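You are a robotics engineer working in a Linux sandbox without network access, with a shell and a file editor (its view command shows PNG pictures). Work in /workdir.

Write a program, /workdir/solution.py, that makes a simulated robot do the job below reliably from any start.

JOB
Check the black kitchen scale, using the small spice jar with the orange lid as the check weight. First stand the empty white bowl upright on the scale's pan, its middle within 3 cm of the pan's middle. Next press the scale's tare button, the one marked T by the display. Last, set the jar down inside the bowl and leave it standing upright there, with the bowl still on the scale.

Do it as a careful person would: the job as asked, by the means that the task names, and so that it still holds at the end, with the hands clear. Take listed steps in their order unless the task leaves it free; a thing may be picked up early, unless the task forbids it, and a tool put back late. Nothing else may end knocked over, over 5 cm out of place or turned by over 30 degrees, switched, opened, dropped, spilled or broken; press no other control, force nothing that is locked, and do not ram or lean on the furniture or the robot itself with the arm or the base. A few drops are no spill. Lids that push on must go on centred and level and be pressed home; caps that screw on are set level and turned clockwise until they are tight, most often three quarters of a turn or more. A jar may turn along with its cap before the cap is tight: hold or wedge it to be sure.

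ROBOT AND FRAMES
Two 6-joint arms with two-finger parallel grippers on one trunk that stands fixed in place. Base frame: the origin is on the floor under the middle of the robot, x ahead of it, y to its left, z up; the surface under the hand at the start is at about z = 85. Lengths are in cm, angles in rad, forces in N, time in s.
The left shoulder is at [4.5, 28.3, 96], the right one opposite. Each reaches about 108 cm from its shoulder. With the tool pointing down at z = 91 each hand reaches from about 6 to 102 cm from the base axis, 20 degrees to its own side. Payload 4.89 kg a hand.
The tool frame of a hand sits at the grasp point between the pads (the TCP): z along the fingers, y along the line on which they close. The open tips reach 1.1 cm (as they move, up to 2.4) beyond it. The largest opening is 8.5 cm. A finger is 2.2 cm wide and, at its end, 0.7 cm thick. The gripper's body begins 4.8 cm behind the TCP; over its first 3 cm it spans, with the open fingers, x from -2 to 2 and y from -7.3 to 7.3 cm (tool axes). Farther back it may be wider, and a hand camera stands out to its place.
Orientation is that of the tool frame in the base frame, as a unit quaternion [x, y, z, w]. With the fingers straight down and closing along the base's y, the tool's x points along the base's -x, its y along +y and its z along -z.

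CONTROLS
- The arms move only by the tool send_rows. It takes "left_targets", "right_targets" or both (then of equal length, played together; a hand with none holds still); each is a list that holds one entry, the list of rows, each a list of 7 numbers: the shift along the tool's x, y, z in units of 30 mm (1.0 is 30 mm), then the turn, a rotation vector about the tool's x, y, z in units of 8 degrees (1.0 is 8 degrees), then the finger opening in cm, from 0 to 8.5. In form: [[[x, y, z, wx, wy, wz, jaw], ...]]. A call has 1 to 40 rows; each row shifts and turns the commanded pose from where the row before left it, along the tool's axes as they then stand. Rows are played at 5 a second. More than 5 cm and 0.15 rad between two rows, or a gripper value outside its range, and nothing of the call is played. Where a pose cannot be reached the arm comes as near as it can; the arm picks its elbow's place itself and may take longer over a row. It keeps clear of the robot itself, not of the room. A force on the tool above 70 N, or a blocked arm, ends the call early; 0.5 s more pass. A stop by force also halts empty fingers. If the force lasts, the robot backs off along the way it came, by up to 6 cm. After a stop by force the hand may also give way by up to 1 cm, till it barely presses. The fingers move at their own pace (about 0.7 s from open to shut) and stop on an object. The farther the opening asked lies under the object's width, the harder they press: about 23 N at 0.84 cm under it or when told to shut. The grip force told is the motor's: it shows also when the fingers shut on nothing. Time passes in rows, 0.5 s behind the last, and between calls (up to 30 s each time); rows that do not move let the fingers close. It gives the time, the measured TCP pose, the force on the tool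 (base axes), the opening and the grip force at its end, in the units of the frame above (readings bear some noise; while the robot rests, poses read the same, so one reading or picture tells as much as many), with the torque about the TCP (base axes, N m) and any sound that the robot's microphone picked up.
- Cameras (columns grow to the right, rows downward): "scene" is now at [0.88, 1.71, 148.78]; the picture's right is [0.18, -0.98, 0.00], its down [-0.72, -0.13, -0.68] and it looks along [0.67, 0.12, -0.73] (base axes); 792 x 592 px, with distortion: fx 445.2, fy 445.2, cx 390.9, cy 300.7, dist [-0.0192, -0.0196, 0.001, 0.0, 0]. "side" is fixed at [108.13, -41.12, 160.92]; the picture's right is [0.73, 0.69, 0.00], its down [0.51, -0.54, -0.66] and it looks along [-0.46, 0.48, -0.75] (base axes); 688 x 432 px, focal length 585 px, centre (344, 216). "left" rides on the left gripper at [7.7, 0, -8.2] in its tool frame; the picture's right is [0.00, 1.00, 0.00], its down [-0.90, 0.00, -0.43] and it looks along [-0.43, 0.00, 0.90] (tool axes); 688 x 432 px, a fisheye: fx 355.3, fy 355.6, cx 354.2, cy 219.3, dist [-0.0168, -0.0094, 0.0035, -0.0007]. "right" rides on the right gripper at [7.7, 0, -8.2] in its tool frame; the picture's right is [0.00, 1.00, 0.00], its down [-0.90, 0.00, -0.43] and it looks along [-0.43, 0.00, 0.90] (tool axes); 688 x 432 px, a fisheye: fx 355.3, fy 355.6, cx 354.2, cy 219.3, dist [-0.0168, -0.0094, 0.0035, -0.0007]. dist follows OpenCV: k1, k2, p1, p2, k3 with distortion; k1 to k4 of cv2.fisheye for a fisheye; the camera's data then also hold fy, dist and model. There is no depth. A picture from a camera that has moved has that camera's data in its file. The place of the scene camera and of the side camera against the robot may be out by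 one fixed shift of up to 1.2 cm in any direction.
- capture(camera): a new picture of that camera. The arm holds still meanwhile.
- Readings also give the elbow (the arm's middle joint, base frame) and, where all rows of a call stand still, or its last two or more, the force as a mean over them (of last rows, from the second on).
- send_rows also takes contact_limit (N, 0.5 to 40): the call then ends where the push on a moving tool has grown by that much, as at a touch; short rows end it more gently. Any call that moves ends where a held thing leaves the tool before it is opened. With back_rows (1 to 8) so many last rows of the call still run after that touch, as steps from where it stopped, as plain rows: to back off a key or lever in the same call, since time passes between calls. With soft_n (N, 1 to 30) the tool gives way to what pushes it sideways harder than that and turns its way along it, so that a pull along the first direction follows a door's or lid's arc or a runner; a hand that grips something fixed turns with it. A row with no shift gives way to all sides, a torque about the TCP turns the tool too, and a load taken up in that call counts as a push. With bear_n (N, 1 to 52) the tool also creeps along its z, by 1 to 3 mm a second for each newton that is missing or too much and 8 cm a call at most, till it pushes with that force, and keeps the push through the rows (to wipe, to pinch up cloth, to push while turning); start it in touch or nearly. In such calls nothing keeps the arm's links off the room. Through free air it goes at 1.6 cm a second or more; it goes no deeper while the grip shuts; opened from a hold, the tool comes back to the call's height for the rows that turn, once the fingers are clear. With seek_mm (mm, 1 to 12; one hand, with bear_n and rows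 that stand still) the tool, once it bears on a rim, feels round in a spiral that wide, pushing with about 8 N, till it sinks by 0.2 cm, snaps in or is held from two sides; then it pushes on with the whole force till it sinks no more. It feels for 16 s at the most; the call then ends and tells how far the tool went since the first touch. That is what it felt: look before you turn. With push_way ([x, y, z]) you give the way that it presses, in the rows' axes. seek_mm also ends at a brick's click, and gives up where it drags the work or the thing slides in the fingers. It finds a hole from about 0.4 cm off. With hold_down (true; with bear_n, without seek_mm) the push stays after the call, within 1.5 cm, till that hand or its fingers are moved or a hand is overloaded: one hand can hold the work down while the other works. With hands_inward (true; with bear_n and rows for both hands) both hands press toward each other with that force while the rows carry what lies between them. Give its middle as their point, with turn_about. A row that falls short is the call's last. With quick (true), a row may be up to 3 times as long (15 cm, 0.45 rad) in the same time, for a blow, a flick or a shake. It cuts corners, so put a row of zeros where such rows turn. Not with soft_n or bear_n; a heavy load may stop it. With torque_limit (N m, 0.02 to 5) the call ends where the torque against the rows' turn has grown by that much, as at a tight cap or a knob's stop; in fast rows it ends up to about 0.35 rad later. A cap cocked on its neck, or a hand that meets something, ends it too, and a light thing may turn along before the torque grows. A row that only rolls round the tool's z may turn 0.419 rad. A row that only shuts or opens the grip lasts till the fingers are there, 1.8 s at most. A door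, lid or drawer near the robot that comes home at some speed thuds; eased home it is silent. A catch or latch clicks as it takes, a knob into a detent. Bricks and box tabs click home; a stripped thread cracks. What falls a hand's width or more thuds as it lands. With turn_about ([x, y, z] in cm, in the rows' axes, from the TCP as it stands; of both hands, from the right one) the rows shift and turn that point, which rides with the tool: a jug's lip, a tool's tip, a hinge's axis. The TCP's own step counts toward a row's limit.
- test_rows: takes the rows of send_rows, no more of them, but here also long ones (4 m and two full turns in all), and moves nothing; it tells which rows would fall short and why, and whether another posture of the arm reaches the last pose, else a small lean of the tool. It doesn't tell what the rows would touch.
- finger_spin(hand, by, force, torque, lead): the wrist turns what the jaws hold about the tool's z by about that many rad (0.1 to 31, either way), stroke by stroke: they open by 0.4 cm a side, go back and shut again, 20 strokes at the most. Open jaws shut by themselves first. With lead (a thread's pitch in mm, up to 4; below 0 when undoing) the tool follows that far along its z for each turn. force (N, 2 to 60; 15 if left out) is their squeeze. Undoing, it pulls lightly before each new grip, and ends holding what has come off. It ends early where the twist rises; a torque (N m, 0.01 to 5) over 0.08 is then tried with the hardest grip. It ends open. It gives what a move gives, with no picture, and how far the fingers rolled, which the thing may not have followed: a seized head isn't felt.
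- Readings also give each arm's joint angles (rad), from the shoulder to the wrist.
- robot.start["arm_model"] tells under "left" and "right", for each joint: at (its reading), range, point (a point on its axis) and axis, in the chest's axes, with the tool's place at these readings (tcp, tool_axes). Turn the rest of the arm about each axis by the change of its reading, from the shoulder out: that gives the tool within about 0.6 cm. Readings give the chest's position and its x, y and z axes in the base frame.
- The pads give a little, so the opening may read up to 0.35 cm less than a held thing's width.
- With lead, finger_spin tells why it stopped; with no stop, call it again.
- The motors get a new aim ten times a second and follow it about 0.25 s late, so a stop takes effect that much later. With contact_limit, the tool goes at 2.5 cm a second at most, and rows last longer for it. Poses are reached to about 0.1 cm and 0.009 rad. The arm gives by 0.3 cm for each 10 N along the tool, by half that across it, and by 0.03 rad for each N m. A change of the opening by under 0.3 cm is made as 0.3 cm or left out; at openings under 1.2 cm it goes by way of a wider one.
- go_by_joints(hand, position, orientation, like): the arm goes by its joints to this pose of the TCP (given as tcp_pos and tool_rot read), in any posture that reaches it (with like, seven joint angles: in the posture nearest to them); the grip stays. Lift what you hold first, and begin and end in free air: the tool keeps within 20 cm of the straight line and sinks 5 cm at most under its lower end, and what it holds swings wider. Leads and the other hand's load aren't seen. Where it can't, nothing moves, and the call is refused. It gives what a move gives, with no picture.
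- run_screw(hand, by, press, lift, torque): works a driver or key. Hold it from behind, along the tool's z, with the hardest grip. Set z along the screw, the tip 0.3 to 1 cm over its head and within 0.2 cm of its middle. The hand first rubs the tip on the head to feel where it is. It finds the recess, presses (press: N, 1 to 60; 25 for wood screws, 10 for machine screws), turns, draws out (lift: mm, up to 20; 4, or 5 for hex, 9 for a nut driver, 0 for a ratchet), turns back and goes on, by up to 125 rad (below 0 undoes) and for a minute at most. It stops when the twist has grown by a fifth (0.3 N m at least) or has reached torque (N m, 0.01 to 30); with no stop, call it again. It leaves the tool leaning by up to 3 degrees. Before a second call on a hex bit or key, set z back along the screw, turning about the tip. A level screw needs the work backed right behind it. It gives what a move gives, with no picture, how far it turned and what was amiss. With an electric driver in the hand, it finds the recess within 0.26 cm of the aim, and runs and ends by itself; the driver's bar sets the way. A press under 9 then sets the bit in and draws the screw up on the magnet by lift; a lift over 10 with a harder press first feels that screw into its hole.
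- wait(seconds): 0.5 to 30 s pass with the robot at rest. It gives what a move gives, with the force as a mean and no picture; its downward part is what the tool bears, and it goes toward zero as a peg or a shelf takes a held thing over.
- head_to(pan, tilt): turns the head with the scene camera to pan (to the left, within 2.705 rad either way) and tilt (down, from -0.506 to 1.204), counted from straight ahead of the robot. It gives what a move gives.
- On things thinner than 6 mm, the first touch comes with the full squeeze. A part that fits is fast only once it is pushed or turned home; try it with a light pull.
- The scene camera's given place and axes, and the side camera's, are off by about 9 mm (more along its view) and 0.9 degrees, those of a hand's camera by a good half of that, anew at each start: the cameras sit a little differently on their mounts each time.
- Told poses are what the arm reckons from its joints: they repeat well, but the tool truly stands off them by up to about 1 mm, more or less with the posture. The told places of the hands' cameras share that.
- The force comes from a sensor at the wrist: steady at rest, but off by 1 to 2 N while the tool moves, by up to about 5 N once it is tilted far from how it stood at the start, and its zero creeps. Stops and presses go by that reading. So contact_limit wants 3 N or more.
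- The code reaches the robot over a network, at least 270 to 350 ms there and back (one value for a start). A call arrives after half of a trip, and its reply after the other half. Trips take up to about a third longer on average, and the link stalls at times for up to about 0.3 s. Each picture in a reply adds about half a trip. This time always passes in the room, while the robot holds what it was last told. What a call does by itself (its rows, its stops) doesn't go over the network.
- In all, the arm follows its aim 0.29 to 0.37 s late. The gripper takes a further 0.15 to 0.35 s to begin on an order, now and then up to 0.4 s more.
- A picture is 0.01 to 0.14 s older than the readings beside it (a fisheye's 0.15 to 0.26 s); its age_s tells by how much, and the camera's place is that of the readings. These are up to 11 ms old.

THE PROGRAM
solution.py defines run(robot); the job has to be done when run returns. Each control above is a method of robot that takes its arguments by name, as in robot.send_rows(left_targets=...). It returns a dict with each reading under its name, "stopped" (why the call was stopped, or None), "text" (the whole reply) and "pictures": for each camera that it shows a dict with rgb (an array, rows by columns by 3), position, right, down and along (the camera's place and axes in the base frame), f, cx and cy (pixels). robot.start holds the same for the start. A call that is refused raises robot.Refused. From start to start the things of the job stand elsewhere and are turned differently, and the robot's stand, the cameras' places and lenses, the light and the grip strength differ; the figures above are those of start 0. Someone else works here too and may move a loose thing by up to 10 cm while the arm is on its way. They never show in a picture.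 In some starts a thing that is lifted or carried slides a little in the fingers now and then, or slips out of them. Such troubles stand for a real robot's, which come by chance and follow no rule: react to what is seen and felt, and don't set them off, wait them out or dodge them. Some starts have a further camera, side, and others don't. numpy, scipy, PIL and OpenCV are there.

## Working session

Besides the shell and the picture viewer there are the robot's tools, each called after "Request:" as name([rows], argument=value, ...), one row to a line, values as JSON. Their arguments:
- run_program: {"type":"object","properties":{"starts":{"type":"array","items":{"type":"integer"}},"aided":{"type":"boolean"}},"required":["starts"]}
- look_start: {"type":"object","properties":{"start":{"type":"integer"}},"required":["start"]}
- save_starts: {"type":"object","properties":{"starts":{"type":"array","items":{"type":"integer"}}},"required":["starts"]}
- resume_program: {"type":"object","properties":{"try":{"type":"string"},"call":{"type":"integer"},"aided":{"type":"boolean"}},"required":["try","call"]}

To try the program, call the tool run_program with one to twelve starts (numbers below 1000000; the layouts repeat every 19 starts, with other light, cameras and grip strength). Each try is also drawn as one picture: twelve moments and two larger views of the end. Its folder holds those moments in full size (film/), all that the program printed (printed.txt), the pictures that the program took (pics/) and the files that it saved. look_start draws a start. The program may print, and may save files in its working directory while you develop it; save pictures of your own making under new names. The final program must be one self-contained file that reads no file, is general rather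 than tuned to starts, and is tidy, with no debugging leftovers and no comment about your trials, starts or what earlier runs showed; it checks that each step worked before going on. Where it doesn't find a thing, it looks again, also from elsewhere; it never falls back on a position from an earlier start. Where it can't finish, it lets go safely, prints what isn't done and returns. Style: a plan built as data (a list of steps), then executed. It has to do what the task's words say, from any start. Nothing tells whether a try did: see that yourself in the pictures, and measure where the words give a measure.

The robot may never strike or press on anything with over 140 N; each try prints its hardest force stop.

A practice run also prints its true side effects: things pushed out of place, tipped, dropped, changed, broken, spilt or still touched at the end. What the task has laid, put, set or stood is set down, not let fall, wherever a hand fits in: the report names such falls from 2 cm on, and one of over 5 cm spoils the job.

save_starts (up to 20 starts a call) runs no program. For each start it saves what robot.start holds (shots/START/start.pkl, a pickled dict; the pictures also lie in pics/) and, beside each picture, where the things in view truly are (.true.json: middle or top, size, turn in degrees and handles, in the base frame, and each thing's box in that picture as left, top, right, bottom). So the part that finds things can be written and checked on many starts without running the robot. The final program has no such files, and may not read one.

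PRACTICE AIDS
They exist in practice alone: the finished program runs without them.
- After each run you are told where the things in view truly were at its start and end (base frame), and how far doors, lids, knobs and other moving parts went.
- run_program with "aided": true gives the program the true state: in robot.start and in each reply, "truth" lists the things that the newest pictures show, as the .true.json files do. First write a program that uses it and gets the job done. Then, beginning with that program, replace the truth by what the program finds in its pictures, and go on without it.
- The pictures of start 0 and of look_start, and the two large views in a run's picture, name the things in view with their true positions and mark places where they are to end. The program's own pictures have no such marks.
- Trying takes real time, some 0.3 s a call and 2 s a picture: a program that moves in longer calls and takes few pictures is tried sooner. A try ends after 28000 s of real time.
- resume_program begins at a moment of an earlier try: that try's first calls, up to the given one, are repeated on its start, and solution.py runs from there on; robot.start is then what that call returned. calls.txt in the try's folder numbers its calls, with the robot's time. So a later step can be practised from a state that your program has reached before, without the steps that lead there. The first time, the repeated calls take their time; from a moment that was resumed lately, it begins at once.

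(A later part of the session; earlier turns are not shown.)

View /workdir/dev/a.png

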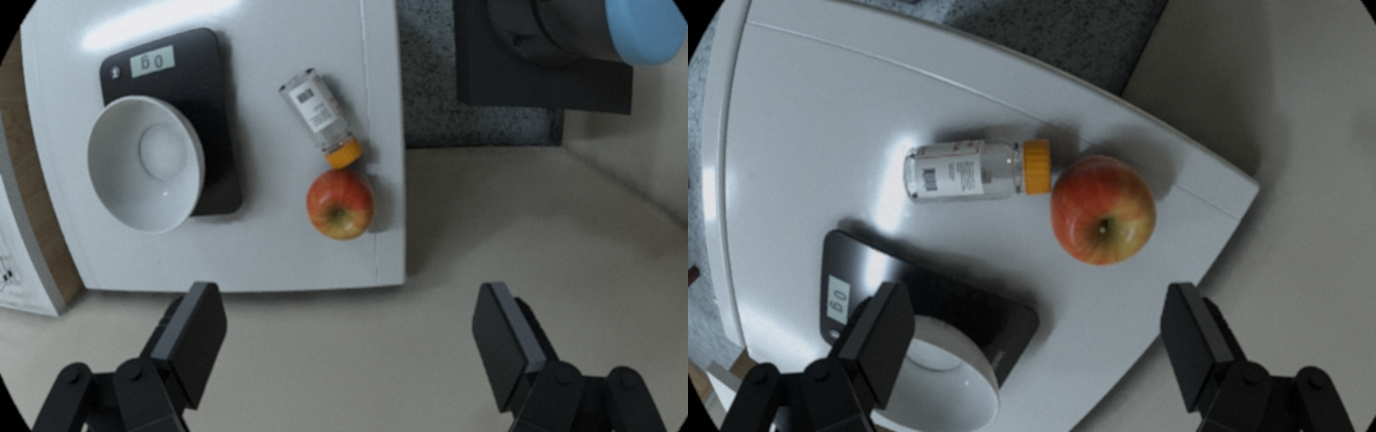

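```bash
cd /workdir/dev; ls; wc -l p*.py; cat mk.sh; cat p3_job.py
```

```text
a.png
b.png
base.py
cam.py
exp1.py
final.py
m.py
mk.sh
mkd.sh
p0_head.py
p1_vision.py
p2_arm.py
p3_job.py
p9_dev.py
rd.py
sheet.py
sheet0.png
sheet1.png
sheet2.png
sheet2.py
sheet3.png
sheet4.png
t.py
t10.py
t11.py
t12.py
t13.py
t14.py
t15.py
t16.py
t17.py
t18.py
t19.py
t2.py
t3.py
t4.py
t5.py
t6.py
t7.py
t8.py
t9.py
tp.py
tv.py
tv2.py
v1
v2
v3
vis.py
x_blind.py
x_drop.py
x_noside.py
x_tmp.py
x_topple.py
  135 p0_head.py
  417 p1_vision.py
  195 p2_arm.py
  709 p3_job.py
   74 p9_dev.py
 1530 total
cd /workdir/dev; cat p0_head.py p1_vision.py p2_arm.py p3_job.py > final.py
if [ "$1" = final ]; then cp final.py ../solution.py; else cat final.py p9_dev.py $1 > ../solution.py; fi
python3 -m py_compile ../solution.py

# ---------------------------------------------------------------- the job

TRAVEL_Z = TOP_Z + 18.5
CARRY_Z = PAN_Z + 2.7
CLEARANCE = 3.5
FINGER_TIP = 2.3
RIM_GRIP_RADIUS, RIM_GRIP_HEIGHT = 6.95, 6.1
JAR_GRIP_HEIGHT = 7.0
SHUT = {BOWL: 0.0, JAR: 3.2}
GRIPPED_WIDTH = {BOWL: (0.4, 1.9), JAR: (3.55, 4.9)}
STANDING_ROOM, LYING_ROOM = {BOWL: 5.9, JAR: 3.0}, 6.0
RULED_OUT = 100.0

# A grip as it was made: the thing's foot in the tool frame, and the opening round it and before.
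Taken = namedtuple("Taken", "foot opening open_width")


def open_width(body):
    return 4.5 if body.shape is BOWL else 7.5 if body.tilt == 0 else 6.0


def grips(body):
    """Ways to take hold of a thing, each with what counts against it: the bowl by its wall, a standing
    jar deep between the fingers, a fallen one by the glass or else by the lid."""
    if body.shape is BOWL:
        own = [(Pose.aimed(at_height(RIM_GRIP_RADIUS * heading(angle), RIM_GRIP_HEIGHT), angle - side * np.pi / 2,
                           lean=-side * BOWL_WALL_LEAN), 0.0) for angle in around(24) for side in (1, -1)]
    elif body.tilt == 0:
        own = [(Pose.aimed(JAR_GRIP_HEIGHT * UP, yaw, pitch), 15 * pitch) for yaw in around(24) for pitch in (0.0, 0.3)]
    else:
        own = [(Pose.aimed(height * UP, bearing(body.axis) + turn, pitch).backed(1.2 if height == JAR.mark else 0.7),
                4 * abs(pitch) + abs(height - 6.0))
               for turn, pitch, height in product((0.0, np.pi), np.linspace(-0.8, 0.8, 9),
                                                  (2.5, 4.0, 5.5, JAR_GRIP_HEIGHT, JAR.mark))
               if height >= JAR_GRIP_HEIGHT or abs(pitch) > 0.7]
    poses = [(pose.moved(body.frame, np.zeros(3), body.foot), against) for pose, against in own]
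    return [(pose, against) for pose, against in poses if np.linalg.norm(pose.tilt) < 1.05]


def standing(hand, body, foot, yaw):
    """The pose at this yaw of a hand that holds a body, with the body upright and its foot at a place."""
    level = hand.moved(body.frame.T, body.foot, foot)
    return level.moved(spin(UP, yaw - level.yaw), foot, foot)


def crowding(gap, wanted, least):
    return 8 * max(0.0, 1 - gap / wanted) ** 2 + (RULED_OUT if gap < least else 0.0)


class Job:
    """What is known of the things, and the actions and checks that the plan is made of."""

    def __init__(self, robot):
        self.robot = robot
        self.arms = [Arm(robot, hand) for hand in ("left", "right")]
        self.ready = []
        self.arm = None
        self.scale = None
        self.known = {}
        self.held = self.taken = None
        self.pick_places = []
        self.set_down, self.measured = set(), set()
        self.presses, self.tared, self.withdrawn = 0, False, False

    # Room and reach

    @property
    def pan(self):
        return at_height(on_scale(self.scale, PAN), PAN_Z)

    @property
    def bowl_floor(self):
        return self.known[BOWL].foot + BOWL_FLOOR * UP

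    def floor_z(self, places, margin=0.0):
        return np.where(off_scale(self.scale, places) < margin, PAN_Z, TOP_Z)

    def support_z(self, body):
        """The height of what lies under a thing."""
        if body.shape is JAR and BOWL in self.known and distance(body.middle, self.bowl_floor) < BOWL.radius - 2:
            return self.bowl_floor[2]
        return float(self.floor_z(body.middle))

    def obstacles(self, without=None):
        """Points on the things that stand about, other than one."""
        return np.vstack([body.surface for shape, body in self.known.items() if shape is not without]
                         + [at_height(on_scale(self.scale, OUTLINE), TOP_Z)])

    @property
    def back(self):
        return at_height(heading(self.scale[2] + np.pi / 2), 0.0)

    def wall_gap(self, spheres):
        """A wall may stand close behind the scale, or behind what stands farther back."""
        wall = max([self.pan @ self.back + 16.0]
                   + [body.middle @ self.back + body.shape.radius + 1 for body in self.known.values()])
        return float(np.min(wall - spheres[:, :3] @ self.back - spheres[:, 3]))

    def cost(self, arm, pose, opening=8.5, without=None):
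        """How awkward a pose is, for the arm's joints and for the room it leaves."""
        joints, spheres = arm.spheres(pose, opening)
        if joints is None:
            return np.inf
        centres, radii = spheres[:, :3], spheres[:, 3]
        strain = 40 * max(0.0, 0.7 - joints[2]) ** 2 + 0.15 * joints[5] ** 2 + 8 * max(0.0, abs(joints[5]) - 2.3)
        return (strain + crowding(self.wall_gap(spheres), 6.0, 1.0)
                + crowding(np.min(cdist(centres, self.obstacles(without)).min(1) - radii), 3.5, 0.2)
                + crowding(np.min(centres[:, 2] - radii - self.floor_z(centres, radii)), 1.0, 0.0))

    def handling_cost(self, arm, pose, body):
        """How awkward it is to take or leave a thing with the hand at a pose, coming from above."""
        if not arm.reaches(pose.backed(9).at_least(TRAVEL_Z)):
            return np.inf
        there, before = (self.cost(arm, p, open_width(body), body.shape) for p in (pose, pose.backed(8)))
        return there + before * (0.5 if before < RULED_OUT else 1.0)

    def choose(self, choices, what, change=6.0):
        """Takes the cheapest of (cost, arm, ...), where a change of arms costs extra; gives its other parts."""
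        choices = [choice for choice in choices if choice[0] < RULED_OUT]
        if not choices:
            raise Trouble(f"there is no room or reach to {what}")
        _, arm, *rest = min(choices, key=lambda choice: choice[0] + (0.0 if choice[1] is self.arm else change))
        self.use(arm)
        return rest

    def travel(self, arm, goal, z=TRAVEL_Z):
        """Goes to a pose by a way that stays above height z and off the wall."""
        risen, end = arm.pose.at_least(z), arm.unwound(goal).at_least(z)
        drawn_in = (risen.shifted(by * unit(at_height(arm.base - risen.position, 0.0))) for by in (0, 2, 5, 10))
        start = next(filter(arm.reaches, drawn_in), risen)
        gap = min(self.wall_gap(arm.spheres(start.towards(end, share))[1]) for share in np.linspace(0.1, 0.9, 9))
        detour = [pose.shifted((gap - 3.0) * self.back) for pose in (start, end) if gap < 1.0]
        arm.move(start, *detour, end, goal)

    def park(self, arm):
        outward = np.sign(arm.base[1])
        places = at_height(arm.base[:2] + 36 * heading(outward * np.array([0.15, -0.15, -0.45])), TOP_Z + 32)
        poses = [Pose.aimed(place, arm.facing(place)) for place in places]
        self.travel(arm, min(poses, key=lambda p: self.cost(arm, p) + 0.05 * abs(p.position[1] - outward * 50)))

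    def use(self, arm):
        """Makes an arm the working one, with the other out of its way."""
        if arm is not self.arm:
            self.park(next(other for other in self.arms if other is not arm))
            self.arm = arm

    # Looking

    def look(self, target, turn=0.0, span=27.0, unlike=None, arms=None):
        """A hand camera picture of a point, with the wrist near this turn, and not from where another was taken."""
        choices = []
        for arm, aside, pitch in product(arms or self.ready, (0, -0.45, 0.45, -0.9, 0.9, -1.4, 1.4, -2.1, 2.1),
                                         (0.0, 0.25, 0.5)):
            pose = arm.viewpoint(target, arm.facing(target) + turn + aside, pitch, span).at_least(TRAVEL_Z)
            apart = distance(pose.position + pose.axes @ arm.camera_place, unlike.position) if unlike else np.inf
            choices.append((self.cost(arm, pose) + 5 * abs(aside) + 8 * pitch + 3 * max(0.0, 8 - apart), arm, pose))
        pose, = self.choose(choices, "look from above", change=20.0)
        self.arm.jaw = 8.5
        self.travel(self.arm, pose)
        return self.arm.view()

    def spot(self, shape, view, centre, reach):
        """A thing as one picture shows it, upright or else fallen; over 0.7 is the score of a likely find."""
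        if shape is FRUIT:
            return spot_fruit(view, centre, reach)
        spot = spot_bowl if shape is BOWL else spot_jar
        upright = [Body(shape, at_height(centre, z)) for z in (TOP_Z, PAN_Z + (BOWL_FLOOR if shape is JAR else 0.0))]
        found = spot(view, upright, reach, ROUGHLY)
        if found.score > 0.85:
            return found
        tilts = ((0.22, 7.7), (0.45, 7.7)) if shape is BOWL else ((1.57, 2.2), (1.57, 4.5), (1.1, 8.5))
        fallen = [Body.marked(shape, at_height(centre, TOP_Z + z), axis)
                  for tilt, z in tilts for axis in leaning(tilt, 8)]
        other = spot(view, fallen, reach, ROUGHLY)
        return other if other.score > found.score + 0.08 else found

    def note(self, shapes, views):
        """Takes the best find of the scale, if it is not known, and of each of these things."""
        if self.scale is None:
            found = best_of(spot_scale(view, (60.0, 0.0), 80) for view in views)
            if found.score < 0.55:
                return
            self.scale = found.pose
        for shape in shapes:
            found = best_of(self.spot(shape, view, self.scale, 42) for view in views)
            if found.score > (0.55 if shape is FRUIT else 0.7):
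                self.known[shape] = found.pose

    def picture_from(self, camera):
        return View(self.robot.capture(camera=camera)["pictures"][camera])

    def overviews(self):
        """Fresh pictures of the whole top from one place after another."""
        far_cameras = [name for name in self.robot.start["pictures"] if name not in ("left", "right")]
        yield [self.picture_from(name) for name in far_cameras] + [arm.view() for arm in self.arms]
        if self.ready:
            for x, y, turn in ((0, -8, 0.0), (-16, -20, 0.6), (16, -20, -0.6), (-16, 2, 0.0), (16, 2, 0.0)):
                with suppress(Trouble):
                    yield [self.look(at_height(on_scale(self.scale, (x, y)), TOP_Z), turn, span=40.0)]
            self.park(self.arm)
        for pan in (0.6, -0.6, 0.0):
            self.robot.head_to(pan=pan, tilt=0.85)
            yield [self.picture_from("scene")]
        if not self.ready:
            for arm in self.arms:
                here = arm.pose
                drawn_in = here.shifted(6 * unit(at_height(arm.base - here.position, 0.0))).at_least(TOP_Z + 36)
                for turn in (0.8, -0.8, 0.0):
                    arm.move(drawn_in._replace(yaw=here.yaw + turn))
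                    yield [arm.view()]

    def search(self, *shapes):
        """Looks about until the scale and these things are found."""
        for views in self.overviews():
            self.note([shape for shape in shapes if shape not in self.known], views)
            if self.scale is not None and all(shape in self.known for shape in shapes):
                return
        missing = ["scale"] if self.scale is None else [shape.name for shape in shapes if shape not in self.known]
        raise Trouble("the " + " and the ".join(missing) + " cannot be found")

    def follow_scale(self, view):
        """Keeps the scale's pose up to date where a picture shows enough of it; tells whether it does."""
        found = fit_scale(view, self.scale)
        if found.score < 0.5:
            other = spot_scale(view, self.scale, 13)
            same_way = abs(wrap(other.pose[2] - self.scale[2])) < 1.2
            found = other if same_way and other.score > max(0.55, found.score + 0.2) else found
        if found.score > 0.4:
            self.scale = found.pose
        return found.score > 0.4

    def follow(self, shape, view):
        """Keeps the place of a thing that may have been pushed up to date; tells whether a picture shows it."""
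        body = self.known[shape]
        seen = (spot_bowl if shape is BOWL else spot_jar)(view, [body], 13, AS_GUESSED)
        if seen.score > 0.55:
            self.known[shape] = body.shifted(at_height(seen.pose.mark - body.mark, 0.0))
        return seen.score > 0.55

    def locate(self, shape):
        """Measures a thing's pose from close by, in two pictures from different sides."""
        self.measured.discard(shape)
        span = 27.0 if shape is BOWL else 23.0
        for attempt, turn in enumerate((0.5, -0.8, 0.5, 1.4, -1.5, 0.0)):
            if attempt == 2:
                del self.known[shape]
                self.search(shape)
            first = self.look(self.known[shape].mark, turn, span)
            self.note([FRUIT], [first])
            found = self.spot(shape, first, self.known[shape].mark, 18)
            if found.score < 0.65:
                continue
            self.known[shape] = found.pose
            views = [first, self.look(found.pose.mark, turn - np.copysign(1.1, turn), span, unlike=first)]
            found = fit_bowl(views, found.pose, FREELY) if shape is BOWL else self.measure_jar(views, found.pose)
            if found.score > 0.5:
                self.known[shape] = self.at_rest(found.pose)
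                self.measured.add(shape)
                return views
        raise Trouble(f"the {shape.name} cannot be made out from close by")

    def misplacement(self, jar):
        """By how much more than the noise a jar would hang in the air or stick in other things."""
        afloat = abs(jar.surface[:, 2].min() - self.support_z(jar))
        stuck = JAR.radius - cdist(jar.foot + np.arange(2.0, 8.5)[:, None] * jar.axis, self.obstacles(JAR)).min()
        return max(0.0, afloat - 0.8) + max(0.0, stuck - 0.8)

    def measure_jar(self, views, guess):
        """The pose that best fits the pictures and rests on something. A lid's outline leaves several
        to try, and looks alike from both ends: the glass is where it has room, and where it shows."""
        def fitted(axis):
            jar, score = fit_jar(views, Body.marked(JAR, guess.mark, axis), FREELY)
            if jar is None:
                return NOTHING
            ends = [Body.marked(JAR, jar.mark, way) for way in (jar.axis, -jar.axis) if way[2] > -0.3]
            misplaced = {end: self.misplacement(self.at_rest(end)) for end in ends}
            jar = max((end for end in ends if misplaced[end] < min(misplaced.values()) + 0.7),
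                      key=lambda end: sum(glass_detail(view, end) for view in views))
< truncated lines 343-456 >
...)
        if body.tilt >= 0.5:
            near[0] |= spans[0] < shape.height - 2
        if shape is BOWL:
            near &= spans[0] > shape.radius - 0.5
        needed = np.maximum.accumulate(np.max(np.where(near, points[:, 2] + CLEARANCE, 0.0), 1))
        low = np.count_nonzero(needed[1:] <= CARRY_Z)
        legs = [way[part[0]:part[-1] + 2] for part in np.array_split(np.arange(low), low // 16 + 1) if len(part)]
        return legs + ([way[low:] + (0, 0, needed[-1] - CARRY_Z, 0)] if needed[-1] > CARRY_Z else [])

    def check_hold(self):
        """Feels and looks how the thing sits in the fingers, and where its goal is; tells whether it is held well."""
        arm, body = self.arm, self.carried
        self.known[body.shape] = body
        if not arm.gripping:
            raise Trouble(f"the {body.shape.name} slipped out of the fingers")
        view, hand = arm.view(), arm.pose
        seen = held_bowl(view, body, hand.position, hand.axes) if body.shape is BOWL else held_jar(view, body)
        if seen.score > 0.45 and np.linalg.norm(seen.pose.foot - body.foot) > 0.4:
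            body = self.known[body.shape] = seen.pose
            self.held = body.moved(hand.axes.T, hand.position, np.zeros(3))
        if body.shape is BOWL:
            self.follow_scale(view)
            return arm.opening > 0.75 and body.tilt < 0.25
        if distance(body.foot, self.bowl_floor) < 3.0:
            self.follow(BOWL, view)
        return np.linalg.norm(self.held.foot - self.taken.foot) < 1.5 and arm.opening > self.taken.opening - 0.2

    def lead(self, leg, force):
        """Moves the held thing upright along a leg; gently, where a force is given at which to stop."""
        arm, body = self.arm, self.carried
        poses = [standing(arm.pose, body, row[:3], row[3]) for row in leg]
        if np.linalg.norm(poses[0].tilt) > WRIST_BEND + 0.05:
            raise Trouble(f"the {body.shape.name} cannot be held upright in this grip")
        if arm.feel(*poses, force=force) if force else arm.go(poses, 1.5):
            self.check_hold()
            raise Trouble(f"the {body.shape.name} met something on its way")

    def carry(self, goal, yaw, fussy=True):
        """Takes the held thing to above a place, checking the hold after each leg."""
        arm, body = self.arm, self.carried
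        legs = self.route(body, goal, yaw)
        lift = legs[0][:1]
        if body.tilt > 0.1:
            rise = max(0.0, lift[0, 2] - 1.0 - body.surface[:, 2].min())
            if arm.feel(arm.pose.shifted(rise * UP), force=10.0):
                raise Trouble(f"the {body.shape.name} does not come free")
        for leg, force in [(lift, 8.0)] + [(leg, 5.0 if leg[0, 2] == CARRY_Z else None) for leg in legs]:
            self.lead(leg, force)
            if not self.check_hold() and fussy:
                raise Trouble(f"the {body.shape.name} has slid too far in the fingers")

    def lower(self, goal):
        """Lowers the held thing onto a place until it bears there, and lets go of it."""
        arm, shape = self.arm, self.held.shape
        self.lead([np.array([*goal[:2], max(self.carried.foot[2], goal[2] + 1.0), arm.pose.yaw])], 5.0)
        down = standing(arm.pose, self.carried, goal, arm.pose.yaw)
        touched = arm.feel(down.shifted(1.0 * UP)) or arm.feel(down.shifted(-2.0 * UP), step=0.15)
        if not arm.gripping or self.carried.foot[2] > goal[2] + 1.5:
            self.check_hold()
        if not touched or self.carried.foot[2] > goal[2] + 2.0:
            raise Trouble(f"the {shape.name} did not come down where it should")
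        self.known[shape] = Body(shape, at_height(self.carried.middle, goal[2]))
        self.release()

    def release(self):
        arm, self.held = self.arm, None
        if arm.gripping and self.taken:
            arm.grip(self.taken.open_width)
        if arm.pose.position[2] < TRAVEL_Z - 1:
            arm.move(arm.pose.backed(7), step=1.2)

    def free_places(self, body, room=None):
        """A few clear places on the top, between where things have stood, each with what counts against it."""
        points, stood = self.obstacles(body.shape), self.pick_places + [body.middle]
        places = np.vstack([np.linspace(a[:2], b[:2], 12) for a in stood for b in stood + [self.scale]])
        gaps = np.minimum(cdist(places, points[:, :2]).min(1), off_scale(self.scale, places))
        gaps -= room or STANDING_ROOM[body.shape]
        against = np.linalg.norm(places - body.middle[:2], axis=1) + 2 * np.maximum(0.0, 3 - gaps)
        chosen = []
        for i in np.argsort(against):
            if gaps[i] > 0 and all(distance(places[i], place) > 6 for place, _ in chosen):
                chosen.append((at_height(places[i], TOP_Z), against[i]))
        return chosen[:4]

    def put_down(self):
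        """Stands what is held on the nearest safe place."""
        arm, body = self.arm, self.carried
        places = self.free_places(body)
        if body.shape is BOWL or self.bowl_on_pan() and self.tared:
            home = self.pan if body.shape is BOWL else self.bowl_floor
            places.append((home, distance(home, body.middle)))
        costs = [against + min(self.handling_cost(arm, standing(arm.pose, body, place, arm.pose.yaw), body) / 3, 30.0)
                 for place, against in places]
        goal = places[np.argmin(costs)][0]
        if distance(goal, body.foot) > 1.5 or body.tilt > 0.3:
            self.carry(goal, arm.pose.yaw, fussy=False)
        self.lower(goal)

    def let_go(self):
        """Gets the working hand free and clear after something went wrong."""
        failures = (Trouble, ValueError, self.robot.Refused)
        for _ in range(2):
            if self.held and self.arm.gripping:
                with suppress(*failures):
                    self.put_down()
        if self.held and self.arm.gripping:
            with suppress(*failures):
                self.arm.feel(self.arm.pose.shifted(-16 * UP), step=0.3)
        if self.arm:
            with suppress(*failures):
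                self.release()

    # The steps

    def find_scale(self):
        if not self.known:
            self.note([BOWL, JAR, FRUIT], [View(picture) for picture in self.robot.start["pictures"].values()])
        if self.scale is None:
            self.search()

    def scale_found(self):
        return self.scale is not None

    def measure_cameras(self):
        """Readies each arm that reaches the pan, last the one nearer to the bowl."""
        bowl = self.known[BOWL].foot if BOWL in self.known else self.scale
        over = self.pan + 12 * UP
        for arm in sorted(self.arms, key=lambda arm: -distance(arm.base, bowl)):
            with suppress(Trouble):
                poses = [Pose.aimed(over, arm.facing(over), pitch) for pitch in (0.0, 0.3)]
                if any(self.cost(arm, pose) < np.inf for pose in poses) and self.calibrate(arm):
                    self.ready.append(arm)
        if not self.ready:
            if self.arm:
                self.park(self.arm)
            self.scale, self.known = None, {}
            self.search()

    def cameras_measured(self):
        return bool(self.ready)

    def find_things(self):
        self.search(BOWL, JAR)

    def things_found(self):
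        return BOWL in self.known and JAR in self.known

    def turn_jar(self):
        """Takes a lying jar from straight above, and lays it down again so that it can be stood up."""
        jar, choices = self.known[JAR], []
        above = [Pose.aimed(jar.foot + along * jar.axis + 0.7 * UP, bearing(jar.axis) + side)
                 for along, side in product((4.0, 5.5, JAR_GRIP_HEIGHT), (0.0, np.pi))]
        takes = [(self.handling_cost(arm, grip, jar), arm, grip) for arm, grip in product(self.ready, above)]
        for (place, against), turn in product(self.free_places(jar, LYING_ROOM), around(8)):
            motion = spin(UP, turn), jar.middle, place + JAR.radius * UP
            for (later_cost, *_), (take_cost, arm, grip) in product(self.takes(jar.moved(*motion))[:1], takes):
                put = grip.moved(*motion)
                put_cost = 0.3 * against + self.handling_cost(arm, put, jar) + later_cost
                choices.append((take_cost + put_cost, arm, grip, put))
        grip, put = self.choose(choices, "turn the fallen jar")
        self.take(JAR, grip)
        lifted, over = self.arm.pose.shifted(4 * UP), put.shifted(4 * UP)
        if self.arm.feel(lifted, lifted._replace(position=over.position), over, force=8.0):
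            raise Trouble("the jar met something on its way")
        self.arm.feel(put.shifted(-1.0 * UP), step=0.2)
        self.known[JAR] = self.carried
        self.release()

    def jar_can_be_stood_up(self):
        return JAR not in self.measured or self.known[JAR].tilt < 1.2 or bool(self.takes(self.known[JAR]))

    def clear_jar_away(self):
        self.locate(JAR)
        if not self.jar_out_of_the_way():
            grip, goal, yaw = self.plan_carry(JAR, self.free_places(self.known[JAR]))
            self.take(JAR, grip)
            self.carry(goal, yaw)
            self.lower(goal)

    def jar_out_of_the_way(self):
        """The jar may be on the scale or in the bowl only once the bowl is in place and tared."""
        if not self.pick_places or not self.things_found() or self.bowl_on_pan() and self.tared:
            return True
        jar = self.known[JAR]
        in_bowl = distance(jar.middle, self.bowl_floor) < BOWL.radius - 2
        return not in_bowl and off_scale(self.scale, jar.surface).min() > -0.5

    def place_bowl(self):
        self.locate(BOWL)
        grip, goal, yaw = self.plan_carry(BOWL, [(self.pan, 0.0)])
        self.take(BOWL, grip)
        self.tared = False
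        self.carry(goal, yaw)
        if distance(goal, self.pan) > 1.0:
            self.carry(self.pan, yaw)
        self.lower(self.pan)
        self.set_down.add(BOWL)
        for view in self.locate(BOWL):
            self.follow_scale(view)

    def bowl_on_pan(self):
        bowl = self.known.get(BOWL)
        return (bowl is not None and BOWL in self.set_down and bowl.tilt == 0 and bowl.foot[2] == PAN_Z
                and distance(bowl.foot, self.pan) < 2.3)

    def plan_press(self):
        """Chooses an arm; gives the pose in which its shut fingers touch the tare button."""
        button = at_height(on_scale(self.scale, BUTTON), BUTTON_Z + FINGER_TIP)
        poses = [(Pose.aimed(button, bearing(self.pan - button) + turn), 2 * abs(turn)) for turn in around(24)]
        return self.choose([(self.cost(arm, pose, 0.0) + self.cost(arm, pose.shifted(8 * UP), 0.0) / 2 + against,
                             arm, pose) for arm in self.ready for pose, against in poses], "press the tare button")[0]

    def display_shows_zero(self):
        """Whether the display shows zero; None where it cannot be read from any side."""
        for turn in (0.3, -0.5, 1.0, -1.1):
            target = at_height(on_scale(self.scale, (1.5, -7.0)), PAN_Z)
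            view = self.look(target, wrap(self.scale[2] + np.pi / 2 - self.arm.facing(target)) + turn)
            width = display_text_width(view, self.scale) if self.follow_scale(view) else None
            if width is not None:
                return width < 3.5
        return None

    def press_tare(self):
        self.plan_press()
        self.display_shows_zero()
        pose, before = self.plan_press(), self.scale
        arm = self.arm
        arm.grip(0.0)
        self.travel(arm, pose.shifted(8 * UP), TRAVEL_Z - 4)
        self.follow_scale(arm.view())
        if distance(on_scale(before, BUTTON), on_scale(self.scale, BUTTON)) > 0.8:
            raise Trouble("the scale is not where it was")
        if arm.feel(pose.shifted(1.0 * UP), force=5.0):
            raise Trouble("a finger touched something on the way to the button")
        arm.feel(pose.shifted(-2.0 * UP), force=min(12.0 + 9.0 * self.presses, 40.0), step=0.15)
        self.presses += 1
        clicked = arm.heard("click")
        arm.move(pose.shifted(9 * UP), step=1.5)
        zero = self.display_shows_zero()
        self.tared = clicked if zero is None else zero

    def scale_tared(self):
        return self.tared

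    def place_jar(self):
        if BOWL not in self.measured:
            self.locate(BOWL)
            if not self.bowl_on_pan():
                return
        self.locate(JAR)
        if self.jar_in_bowl():
            return
        goals = [(self.bowl_floor, 0.0)]
        if self.known[JAR].tilt > 0:
            goals += [(place, 3 + 0.3 * against) for place, against in self.free_places(self.known[JAR])]
        grip, goal, yaw = self.plan_carry(JAR, goals)
        self.take(JAR, grip)
        self.measured.discard(BOWL)
        self.carry(goal, yaw)
        if goal[2] == TOP_Z:
            return self.lower(goal)
        if not self.bowl_on_pan():
            raise Trouble("the bowl has left the pan's middle")
        self.lower(self.bowl_floor)
        self.set_down.add(JAR)
        self.locate(BOWL)
        self.locate(JAR)

    def jar_in_bowl(self):
        jar = self.known.get(JAR)
        return (self.measured >= {BOWL, JAR} and JAR in self.set_down and jar.tilt == 0
                and distance(jar.foot, self.bowl_floor) < 1.5)

    def withdraw(self):
        self.park(self.arm)
        self.withdrawn = True

    def hands_clear(self):
        return self.withdrawn


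Step = namedtuple("Step", "name act done tries")

PLAN = [
    Step("find the scale", Job.find_scale, Job.scale_found, 3),
    Step("measure the hand cameras", Job.measure_cameras, Job.cameras_measured, 3),
    Step("find the bowl and the jar", Job.find_things, Job.things_found, 4),
    Step("turn a fallen jar so that it can be stood up", Job.turn_jar, Job.jar_can_be_stood_up, 3),
    Step("keep the jar off the scale until the tare", Job.clear_jar_away, Job.jar_out_of_the_way, 5),
    Step("stand the bowl on the pan", Job.place_bowl, Job.bowl_on_pan, 10),
    Step("press the tare button", Job.press_tare, Job.scale_tared, 7),
    Step("stand the jar in the bowl", Job.place_jar, Job.jar_in_bowl, 10),
    Step("take the hands away", Job.withdraw, Job.hands_clear, 2),
]


def run(robot):
    """Always works on the first step of the plan whose result does not hold."""
    job, tries = Job(robot), Counter()
    while True:
        step = next((step for step in PLAN if not step.done(job)), None)
        if step is None:
            print("Done.")
            return
        if tries[step] == step.tries or sum(arm.knocks for arm in job.arms) > 2:
            break
        tries[step] += 1
        try:
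            step.act(job)
        except (Trouble, ValueError, robot.Refused) as trouble:
            print(f"{step.name}: {trouble}")
            job.let_go()
    if job.arm and job.scale_found():
        with suppress(Trouble, robot.Refused):
            job.withdraw()
    print("Not done: " + "; ".join(step.name for step in PLAN if not step.done(job)) + ".")
```

```bash
cd /workdir/dev; cat p0_head.py p2_arm.py
```

```text
"""Check the kitchen scale: bowl onto the pan, press tare, spice jar into the bowl.

Lengths are in cm, angles in rad, forces in N; places are in the robot's base frame.
"""
from collections import Counter, namedtuple
from contextlib import suppress
from functools import cached_property
from itertools import product
from operator import itemgetter

import cv2
import numpy as np
from scipy.optimize import least_squares
from scipy.spatial.distance import cdist
from scipy.spatial.transform import Rotation

# ---------------------------------------------------------------- the things

TOP_Z = 85.0
UP = np.array([0.0, 0.0, 1.0])

# The scale, in its own frame: x along the display, y from the display towards the back.
SCALE_HALF, SCALE_CORNER, SCALE_BEVEL = (8.5, 11.0), 1.9, 0.35
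PAN, BUTTON, DISPLAY, DISPLAY_HALF = (0.0, 1.8), (5.5, -8.6), (0.0, -8.6), (3.05, 1.24)
PAN_Z = TOP_Z + 1.8
BUTTON_Z = PAN_Z + 0.3

# Round things. mark is the height of the part that is looked for: the bowl's lip, the jar's lid.
# profile runs over the surface as (radius, height).
Shape = namedtuple("Shape", "name radius height mark profile")
BOWL = Shape("bowl", 7.4, 6.8, 6.8, ((0, 0.8), (3.5, 0.8), (3.5, 0), (4.7, 1.7), (6.1, 3.6), (7.3, 6.7)))
JAR = Shape("jar", 2.15, 10.3, 9.4, ((0, 0), (2.15, 0), (2.15, 10.3), (0, 10.3)))
FRUIT = Shape("fruit", 3.9, 6.8, 3.4, ((2.0, 0), (3.9, 2.5), (3.9, 5.0), (2.3, 6.8), (0, 6.8)))
LIP_RADIUS, BOWL_FLOOR, BOWL_WALL_LEAN = 7.28, 0.8, 0.32
LID_PROFILE = ((1.95, -0.9), (1.95, 0.65), (1.75, 0.9))

Found = namedtuple("Found", "pose score")
NOTHING = Found(None, 0.0)


def unit(vectors):
    return vectors / np.linalg.norm(vectors, axis=-1, keepdims=True)


def heading(angle):
    return np.stack([np.cos(angle), np.sin(angle)], -1)


def around(count):
    return np.linspace(-np.pi, np.pi, count, endpoint=False)


def bearing(vector):
    return float(np.arctan2(vector[1], vector[0]))


def wrap(angle):
    return (angle + np.pi) % (2 * np.pi) - np.pi


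def spin(axis, angle):
    cross = np.array([[0, -axis[2], axis[1]], [axis[2], 0, -axis[0]], [-axis[1], axis[0], 0]])
    return np.eye(3) + np.sin(angle) * cross + (1 - np.cos(angle)) * cross @ cross


def tipping(axis):
    """The shortest turn that takes the vertical to an axis."""
    return spin(at_height(heading(bearing(axis) + np.pi / 2), 0.0), np.arccos(np.clip(axis[2], -1, 1)))


def turned(points, angle):
    c, s = np.cos(angle), np.sin(angle)
    return np.asarray(points, float) @ np.array([[c, s], [-s, c]])


def at_height(points, z):
    points = np.asarray(points, float)[..., :2]
    return np.concatenate([points, np.broadcast_to(z, points.shape[:-1])[..., None]], -1)


def distance(a, b):
    """The distance between two places, seen from above."""
    return float(np.hypot(a[0] - b[0], a[1] - b[1]))


def leaning(tilt, count):
    """Axes of one tilt, leaning to all sides."""
    return at_height(np.sin(tilt) * heading(around(count)), np.cos(tilt))


def revolved(profile):
    ring = heading(around(16 + int(10 * max(radius for radius, _ in profile))))
    return np.vstack([at_height(radius * ring, height) for radius, height in profile])


def on_scale(scale, points):
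    """Points of the scale's frame in the base frame; scale is (x, y, yaw)."""
    return turned(points, scale[2]) + scale[:2]


def off_scale(scale, places):
    """How far places lie outside the scale's edge; below zero on it."""
    return np.max(np.abs(turned(places[..., :2] - scale[:2], -scale[2])) - SCALE_HALF, -1)


class Body:
    """A round thing: its shape, the middle of its underside and the direction of its axis."""

    def __init__(self, shape, foot, axis=UP):
        self.shape, self.foot, self.axis = shape, foot, axis
        self.mark = foot + shape.mark * axis
        self.middle = foot + shape.height / 2 * axis
        self.tilt = float(np.arccos(np.clip(axis[2], -1, 1)))

    @classmethod
    def marked(cls, shape, mark, axis=UP):
        return cls(shape, mark - shape.mark * axis, axis)

    def shifted(self, by):
        return Body(self.shape, self.foot + by, self.axis)

    def moved(self, turn, about, to):
        """The body turned about a point, and then shifted so that this point comes to another."""
        return Body(self.shape, to + turn @ (self.foot - about), turn @ self.axis)

    @cached_property
    def frame(self):
        return tipping(self.axis)

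    @cached_property
    def surface(self):
        corners = np.array(self.shape.profile, float)
        profile = [np.linspace(a, b, int(1.5 * np.linalg.norm(b - a)) + 2) for a, b in zip(corners, corners[1:])]
        return self.foot + revolved(np.vstack(profile)) @ self.frame.T


# ---------------------------------------------------------------- moving

# Bent farther than this, the wrist folds the hand against the forearm and the arm no longer follows its rows.
WRIST_BEND = 0.85


class Trouble(Exception):
    """Something did not go as planned; the step may be tried again."""


class Pose(namedtuple("Pose", "position yaw tilt")):
    """A hand that points down with its camera towards the bearing yaw, tipped by the rotation vector tilt."""

    @classmethod
    def aimed(cls, position, yaw, pitch=0.0, lean=0.0):
        """pitch swings the fingers towards the bearing, lean along the line on which they close."""
        return cls(position, yaw, at_height(turned((lean, -pitch), yaw), 0.0))

    @classmethod
    def of(cls, position, axes):
        tip = tipping(-axes[:, 2])
        return cls(position, bearing(-tip.T @ axes[:, 0]), Rotation.from_matrix(tip).as_rotvec())

    @property
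    def axes(self):
        return Rotation.from_rotvec(self.tilt).as_matrix() @ spin(UP, self.yaw) * [-1.0, 1.0, -1.0]

    def moved(self, turn, about, to):
        return Pose.of(to + turn @ (self.position - about), turn @ self.axes)

    def shifted(self, by):
        return self._replace(position=self.position + by)

    def backed(self, by):
        return self.shifted(-by * self.axes[:, 2])

    def at_least(self, z):
        return self.shifted(UP * max(0.0, z - self.position[2]))

    def towards(self, other, share):
        return Pose(*(a + (b - a) * share for a, b in zip(self, other)))


def hand_spheres(opening):
    """The hand as spheres (x, y, z, radius) in the tool frame."""
    spheres = [(0, 0, -9.0, 4.2), (0, 0, -14, 4.5), (0, 0, -20, 4.5), (7.7, 0, -8.2, 2.8), (-5, 0, -11, 2.8)]
    for side in (-1, 1):
        for x in (-0.65, 0.65):
            spheres += [(x, side * (opening / 2 + 0.3), 1.75, 0.5), (x, side * (opening / 2 + 0.45), 0.6, 0.65)]
        spheres += [(0, side * (opening / 2 + 0.7), -1.3, 1.4), (0, side * (opening / 3 + 2.4), -4, 1.8),
                    (0, side * (opening / 8 + 4.2), -6.8, 2.1)]
    return np.array(spheres, float)


class Arm:
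    """One arm: its kinematics, its motions and its camera."""

    def __init__(self, robot, hand):
        self.robot, self.hand, self.reading = robot, hand, robot.start
        model = robot.start["arm_model"][hand]
        chest, chest_axes = np.array(robot.start["chest position"]), np.array(robot.start["chest axes"])
        real = np.any(model["axis"], axis=1)
        self.zero, self.range = np.array(model["at"])[real], np.array(model["range"])[real]
        self.points = chest + np.array(model["point"])[real] @ chest_axes
        self.joint_axes = np.array(model["axis"])[real] @ chest_axes
        self.tcp = chest + np.array(model["tcp"]) @ chest_axes
        self.tool_axes = (np.array(model["tool_axes"]) @ chest_axes).T
        self.base = self.points[0]
        self.jaw = min(self.opening, 8.5)
        self.mount, self.knocks = np.zeros(6), 0
        camera, pose = self.view(), self.pose
        self.camera_place = (camera.position - pose.position) @ pose.axes
        self.camera_axes = pose.axes.T @ camera.axes

    @property
    def opening(self):
        return self.reading[self.hand + "_opening"]

    @property
    def pose(self):
        axes = Rotation.from_quat(self.reading[self.hand + "_tool_rot"]).as_matrix()
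        return self.unwound(Pose.of(np.array(self.reading[self.hand + "_tcp_pos"], float), axes))

    @property
    def gripping(self):
        return self.opening > 0.25 and self.reading[self.hand + "_grasp_force"] > 6.0

    def heard(self, sound):
        return any(line.startswith("heard") and sound in line for line in self.reading["text"].splitlines())

    def facing(self, place):
        """The yaw at which the wrist is in the middle of its range with the hand at a place."""
        side_offset = (self.tcp - self.base) @ self.joint_axes[1]
        return bearing(place[:2] - self.base[:2]) - np.arcsin(
            np.clip(side_offset / max(distance(place, self.base), 1.0), -1, 1))

    def unwound(self, pose):
        middle = self.facing(pose.position)
        return pose._replace(yaw=middle + wrap(pose.yaw - middle))

    def forward(self, joints):
        turn, shift, points, axes = np.eye(3), np.zeros(3), [], []
        for point, axis, angle in zip(self.points, self.joint_axes, joints - self.zero):
            points.append(turn @ point + shift)
            axes.append(turn @ axis)
            turn = turn @ spin(axis, angle)
            shift = points[-1] - turn @ point
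        return turn @ self.tcp + shift, turn @ self.tool_axes, np.array(points), np.array(axes)

    def solve(self, pose):
        """Joint angles for a pose and the links as spheres; neither where it is out of reach."""
        joints, goal = self.zero.copy(), pose.axes
        swing = self.facing(pose.position) - self.facing(self.tcp)
        joints[0] += swing * self.joint_axes[0, 2]
        joints[5] = wrap(pose.yaw - self.facing(pose.position)) * self.joint_axes[5, 2]
        for _ in range(14):
            tcp, tool, points, axes = self.forward(joints)
            error = np.append(pose.position - tcp, 30 * Rotation.from_matrix(goal @ tool.T).as_rotvec())
            if np.linalg.norm(error) < 0.05:
                break
            jacobian = np.vstack([np.cross(axes, tcp - points).T, 30 * axes.T])
            step = np.linalg.solve(jacobian.T @ jacobian + np.eye(6), jacobian.T @ error)
            joints += step / max(1.0, np.abs(step).max() / 0.5)
        else:
            return None, []
        at_an_end = np.any(joints < self.range[:, 0] + 0.15) or np.any(joints > self.range[:, 1] - 0.15)
        if at_an_end or abs(joints[4] - np.pi / 2) > WRIST_BEND:
            return None, []
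        return joints, [(*points[2], 7.5), (*(points[2] + points[3]) / 2, 5.0), (*points[3], 7.0), (*points[4], 6.5)]

    def reaches(self, pose):
        return self.solve(pose)[0] is not None

    def spheres(self, pose, opening=8.5):
        """The joint angles for a pose, None where it is out of reach, and the hand and the links as spheres."""
        joints, links = self.solve(pose)
        hand = hand_spheres(opening)
        hand[:, :3] = pose.position + hand[:, :3] @ pose.axes.T
        return joints, np.vstack([hand, *links])

    def rows(self, poses, step):
        rows, last = [], self.pose
        for goal in map(self.unwound, poses):
            angle = abs(goal.yaw - last.yaw) + np.linalg.norm(goal.tilt - last.tilt)
            length = np.linalg.norm(goal.position - last.position)
            for left in range(int(np.ceil(max(length / step, angle / min(0.12, 0.05 * step + 0.02)) - 0.001)), 0, -1):
                pose = last.towards(goal, 1 / left)
                turn = Rotation.from_matrix(last.axes.T @ pose.axes).as_rotvec(degrees=True)
                rows.append([*((pose.position - last.position) @ last.axes / 3.0), *(turn / 8.0), self.jaw])
                last = pose
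        return np.array(rows or [[0.0] * 6 + [self.jaw]]).tolist()

    def send(self, rows, **options):
        """Plays rows; gives the reason why they were stopped, or None."""
        for first in range(0, len(rows), 40):
            self.reading = self.robot.send_rows(**{self.hand + "_targets": [rows[first:first + 40]]}, **options)
            if self.reading["stopped"] or "out of reach" in self.reading["text"]:
                break
        return self.reading["stopped"]

    def go(self, poses, step, **options):
        """Goes through poses in straight lines, by step cm a row; gives the reason why it was stopped, or None.
        An arm that has once knocked against something feels its way from then on."""
        if self.knocks:
            options.setdefault("contact_limit", 20.0)
        stopped = self.send(self.rows(poses, step), **options)
        if stopped:
            self.knocks += "passed its limit" in stopped or "blocked" in stopped
        elif np.linalg.norm(self.pose.position - poses[-1].position) > 0.8:
            raise Trouble(f"the {self.hand} hand did not get where it was sent")
        return stopped

    def move(self, *poses, step=3.0):
        stopped = self.go(poses, step)
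        if stopped:
            raise Trouble(stopped)

    def feel(self, *poses, force=4.0, step=0.5):
        """Goes through poses until the push has grown by force; tells whether it was stopped."""
        return bool(self.go(poses, step, contact_limit=force))

    def grip(self, jaw):
        self.jaw = jaw
        self.send([[0.0] * 6 + [jaw]] * 3)

    def view(self):
        return View(self.robot.capture(camera=self.hand)["pictures"][self.hand], self.mount)

    def viewpoint(self, target, yaw, pitch, span):
        """The pose from which the camera has a target span cm off, a little above the fingers."""
        pose = Pose.aimed(np.zeros(3), yaw, pitch)
        sight = self.camera_axes @ [0.0, -np.sin(0.1), np.cos(0.1)]
        return pose.shifted(target - pose.axes @ (self.camera_place + span * sight))
```

```bash
cd /workdir/dev; sed -n 270,400p p3_job.py
```

```text
        """The pose that best fits the pictures and rests on something. A lid's outline leaves several
        to try, and looks alike from both ends: the glass is where it has room, and where it shows."""
        def fitted(axis):
            jar, score = fit_jar(views, Body.marked(JAR, guess.mark, axis), FREELY)
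            if jar is None:
                return NOTHING
            ends = [Body.marked(JAR, jar.mark, way) for way in (jar.axis, -jar.axis) if way[2] > -0.3]
            misplaced = {end: self.misplacement(self.at_rest(end)) for end in ends}
            jar = max((end for end in ends if misplaced[end] < min(misplaced.values()) + 0.7),
                      key=lambda end: sum(glass_detail(view, end) for view in views))
            return Found(jar, score - 0.05 * self.misplacement(jar))

        found = fitted(guess.axis)
        if found.score > 0.75 and found.pose.tilt < 0.14:
            return found
        return best_of([found, *map(fitted, [UP, *leaning(0.6, 6), *leaning(1.4, 6)])])

    def at_rest(self, body):
        """A measured pose, made exact where the thing stands upright or lies flat."""
        support = self.support_z(body)
        if body.tilt < (0.14 if body.shape is BOWL else 0.2):
            return Body(body.shape, at_height(body.mark, support))
        if body.shape is JAR and abs(body.axis[2]) < 0.2 and abs(body.mark[2] - JAR.radius - support) < 0.8:
            return Body.marked(JAR, at_height(body.mark, support + JAR.radius), unit(at_height(body.axis, 0.0)))
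        return body

    def calibrate(self, arm):
        """Measures a hand's camera against the bare scale, seen with the hand turned; tells whether that worked."""
        pictures, scales = [], []
        for turn, span in ((1.0, 30), (-1.0, 27), (0.0, 33), (1.7, 27), (-1.7, 30), (0.5, 27), (-0.5, 33)):
            view = self.look(at_height(self.scale, PAN_Z), turn, span, arms=[arm])
            found = spot_scale(view, self.scale, 14)
            if found.score < 0.5:
                continue
            if scales and (distance(found.pose, scales[-1]) > 3.0 or abs(wrap(found.pose[2] - scales[-1][2])) > 0.1):
                pictures, scales = [], []
            pictures.append(view.picture)
            scales.append(found.pose)
            if not self.ready:
                self.scale = found.pose
            if len(pictures) >= 3:
                mount, scale, misfit = fit_mount(pictures, scales)
                if misfit < 0.02 * len(pictures):
                    arm.mount, self.scale = mount, scale
                    return True
        return False

    # Taking, carrying and setting down

    def takes(self, body):
        """Ways to take a thing and lift it upright, the cheapest first: (cost, arm, grip, yaw once lifted)."""
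        ways = []
        for arm, (grip, against) in product(self.ready, grips(body)):
            cost = self.handling_cost(arm, grip, body) + against
            lifted = arm.unwound(grip.moved(body.frame.T, grip.position, grip.position)).at_least(TRAVEL_Z)
            if cost < RULED_OUT and arm.reaches(lifted):
                ways.append((cost, arm, grip, lifted.yaw))
        return sorted(ways, key=itemgetter(0))

    def plan_carry(self, shape, goals):
        """Chooses an arm; gives its grip, the best of the goals (place, what counts against it) and its yaw there."""
        body, choices = self.known[shape], []
        turns = np.radians(range(-105, 106, 15) if shape is BOWL else range(-180, 180, 30))
        for take_cost, arm, grip, yaw in self.takes(body):
            if all(take_cost < cost - 0.5 for cost, other, *_ in choices if other is arm):
                for (goal, against), turn in product(goals, turns):
                    put = arm.unwound(standing(grip, body, goal, yaw + turn))
                    put_cost = against + self.handling_cost(arm, put, body) + abs(put.yaw - yaw)
                    choices.append((take_cost + put_cost, arm, grip, goal, put.yaw))
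        return self.choose(choices, f"carry the {shape.name}")

    def take(self, shape, grip):
        """Grips a thing, watching on the way in that it stays put."""
        arm = self.arm
        self.measured.discard(shape)
        self.set_down.discard(shape)
        arm.jaw = open_width(self.known[shape])
        self.travel(arm, grip.backed(9))
        for back in (4.5, 0.0):
            grip = grip.shifted(self.watch(shape))
            if arm.feel(grip.backed(back)):
                raise Trouble(f"a finger touched something on the way to the {shape.name}")
        if shape is JAR and self.known[JAR].tilt == 0 and np.linalg.norm(self.watch(JAR)) > 0.7:
            raise Trouble("the jar is not between the fingers")
        arm.grip(SHUT[shape])
        least, most = GRIPPED_WIDTH[shape]
        if not (arm.gripping and least < arm.opening < most):
            arm.grip(open_width(self.known[shape]))
            raise Trouble(f"the fingers did not close on the {shape.name}")
        body, hand = self.known[shape], arm.pose
        if shape is JAR:
            across = hand.axes[:, 1]
            body = body.shifted(across * ((hand.position - body.middle) @ across))
        self.pick_places.append(body.middle)
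        self.held = body.moved(hand.axes.T, hand.position, np.zeros(3))
        self.taken = Taken(self.held.foot, arm.opening, open_width(body))

    def watch(self, shape):
        """How far a thing is now from where it was thought to be; it must still be about there."""
        before = self.known[shape]
        if not self.follow(shape, self.arm.view()):
            raise Trouble(f"the {shape.name} is not where it was")
        shift = self.known[shape].mark - before.mark
        if np.linalg.norm(shift) > 1.3:
            raise Trouble(f"the {shape.name} has been moved")
        return shift

    @property
    def carried(self):
        hand = self.arm.pose
        return self.held.moved(hand.axes, np.zeros(3), hand.position)

    def route(self, body, goal, yaw):
        """The way of a thing's foot and the hand's yaw, as level legs of rows (x, y, z, yaw): low, and
        higher only from where something has to be cleared."""
        shape, hand = body.shape, self.arm.pose
        start = body.foot if body.tilt < 0.5 else hand.position
        first_yaw = self.arm.unwound(hand.moved(body.frame.T, body.foot, body.foot)).yaw
        way = np.linspace((*start[:2], CARRY_Z, first_yaw), (*goal[:2], CARRY_Z, yaw),
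                          int(max(distance(start, goal), 7 * abs(yaw - first_yaw))) + 2)
        points = self.obstacles(shape)
        spans = cdist(way[:, :2], points[:, :2])
        ends = np.minimum(spans[0], spans[-1])
        near = spans < np.minimum(shape.radius + 1.5, np.where(ends > shape.radius - 0.5, ends - 0.2, np.inf))
        if body.tilt >= 0.5:
            near[0] |= spans[0] < shape.height - 2
        if shape is BOWL:
            near &= spans[0] > shape.radius - 0.5
        needed = np.maximum.accumulate(np.max(np.where(near, points[:, 2] + CLEARANCE, 0.0), 1))
        low = np.count_nonzero(needed[1:] <= CARRY_Z)
        legs = [way[part[0]:part[-1] + 2] for part in np.array_split(np.arange(low), low // 16 + 1) if len(part)]
```

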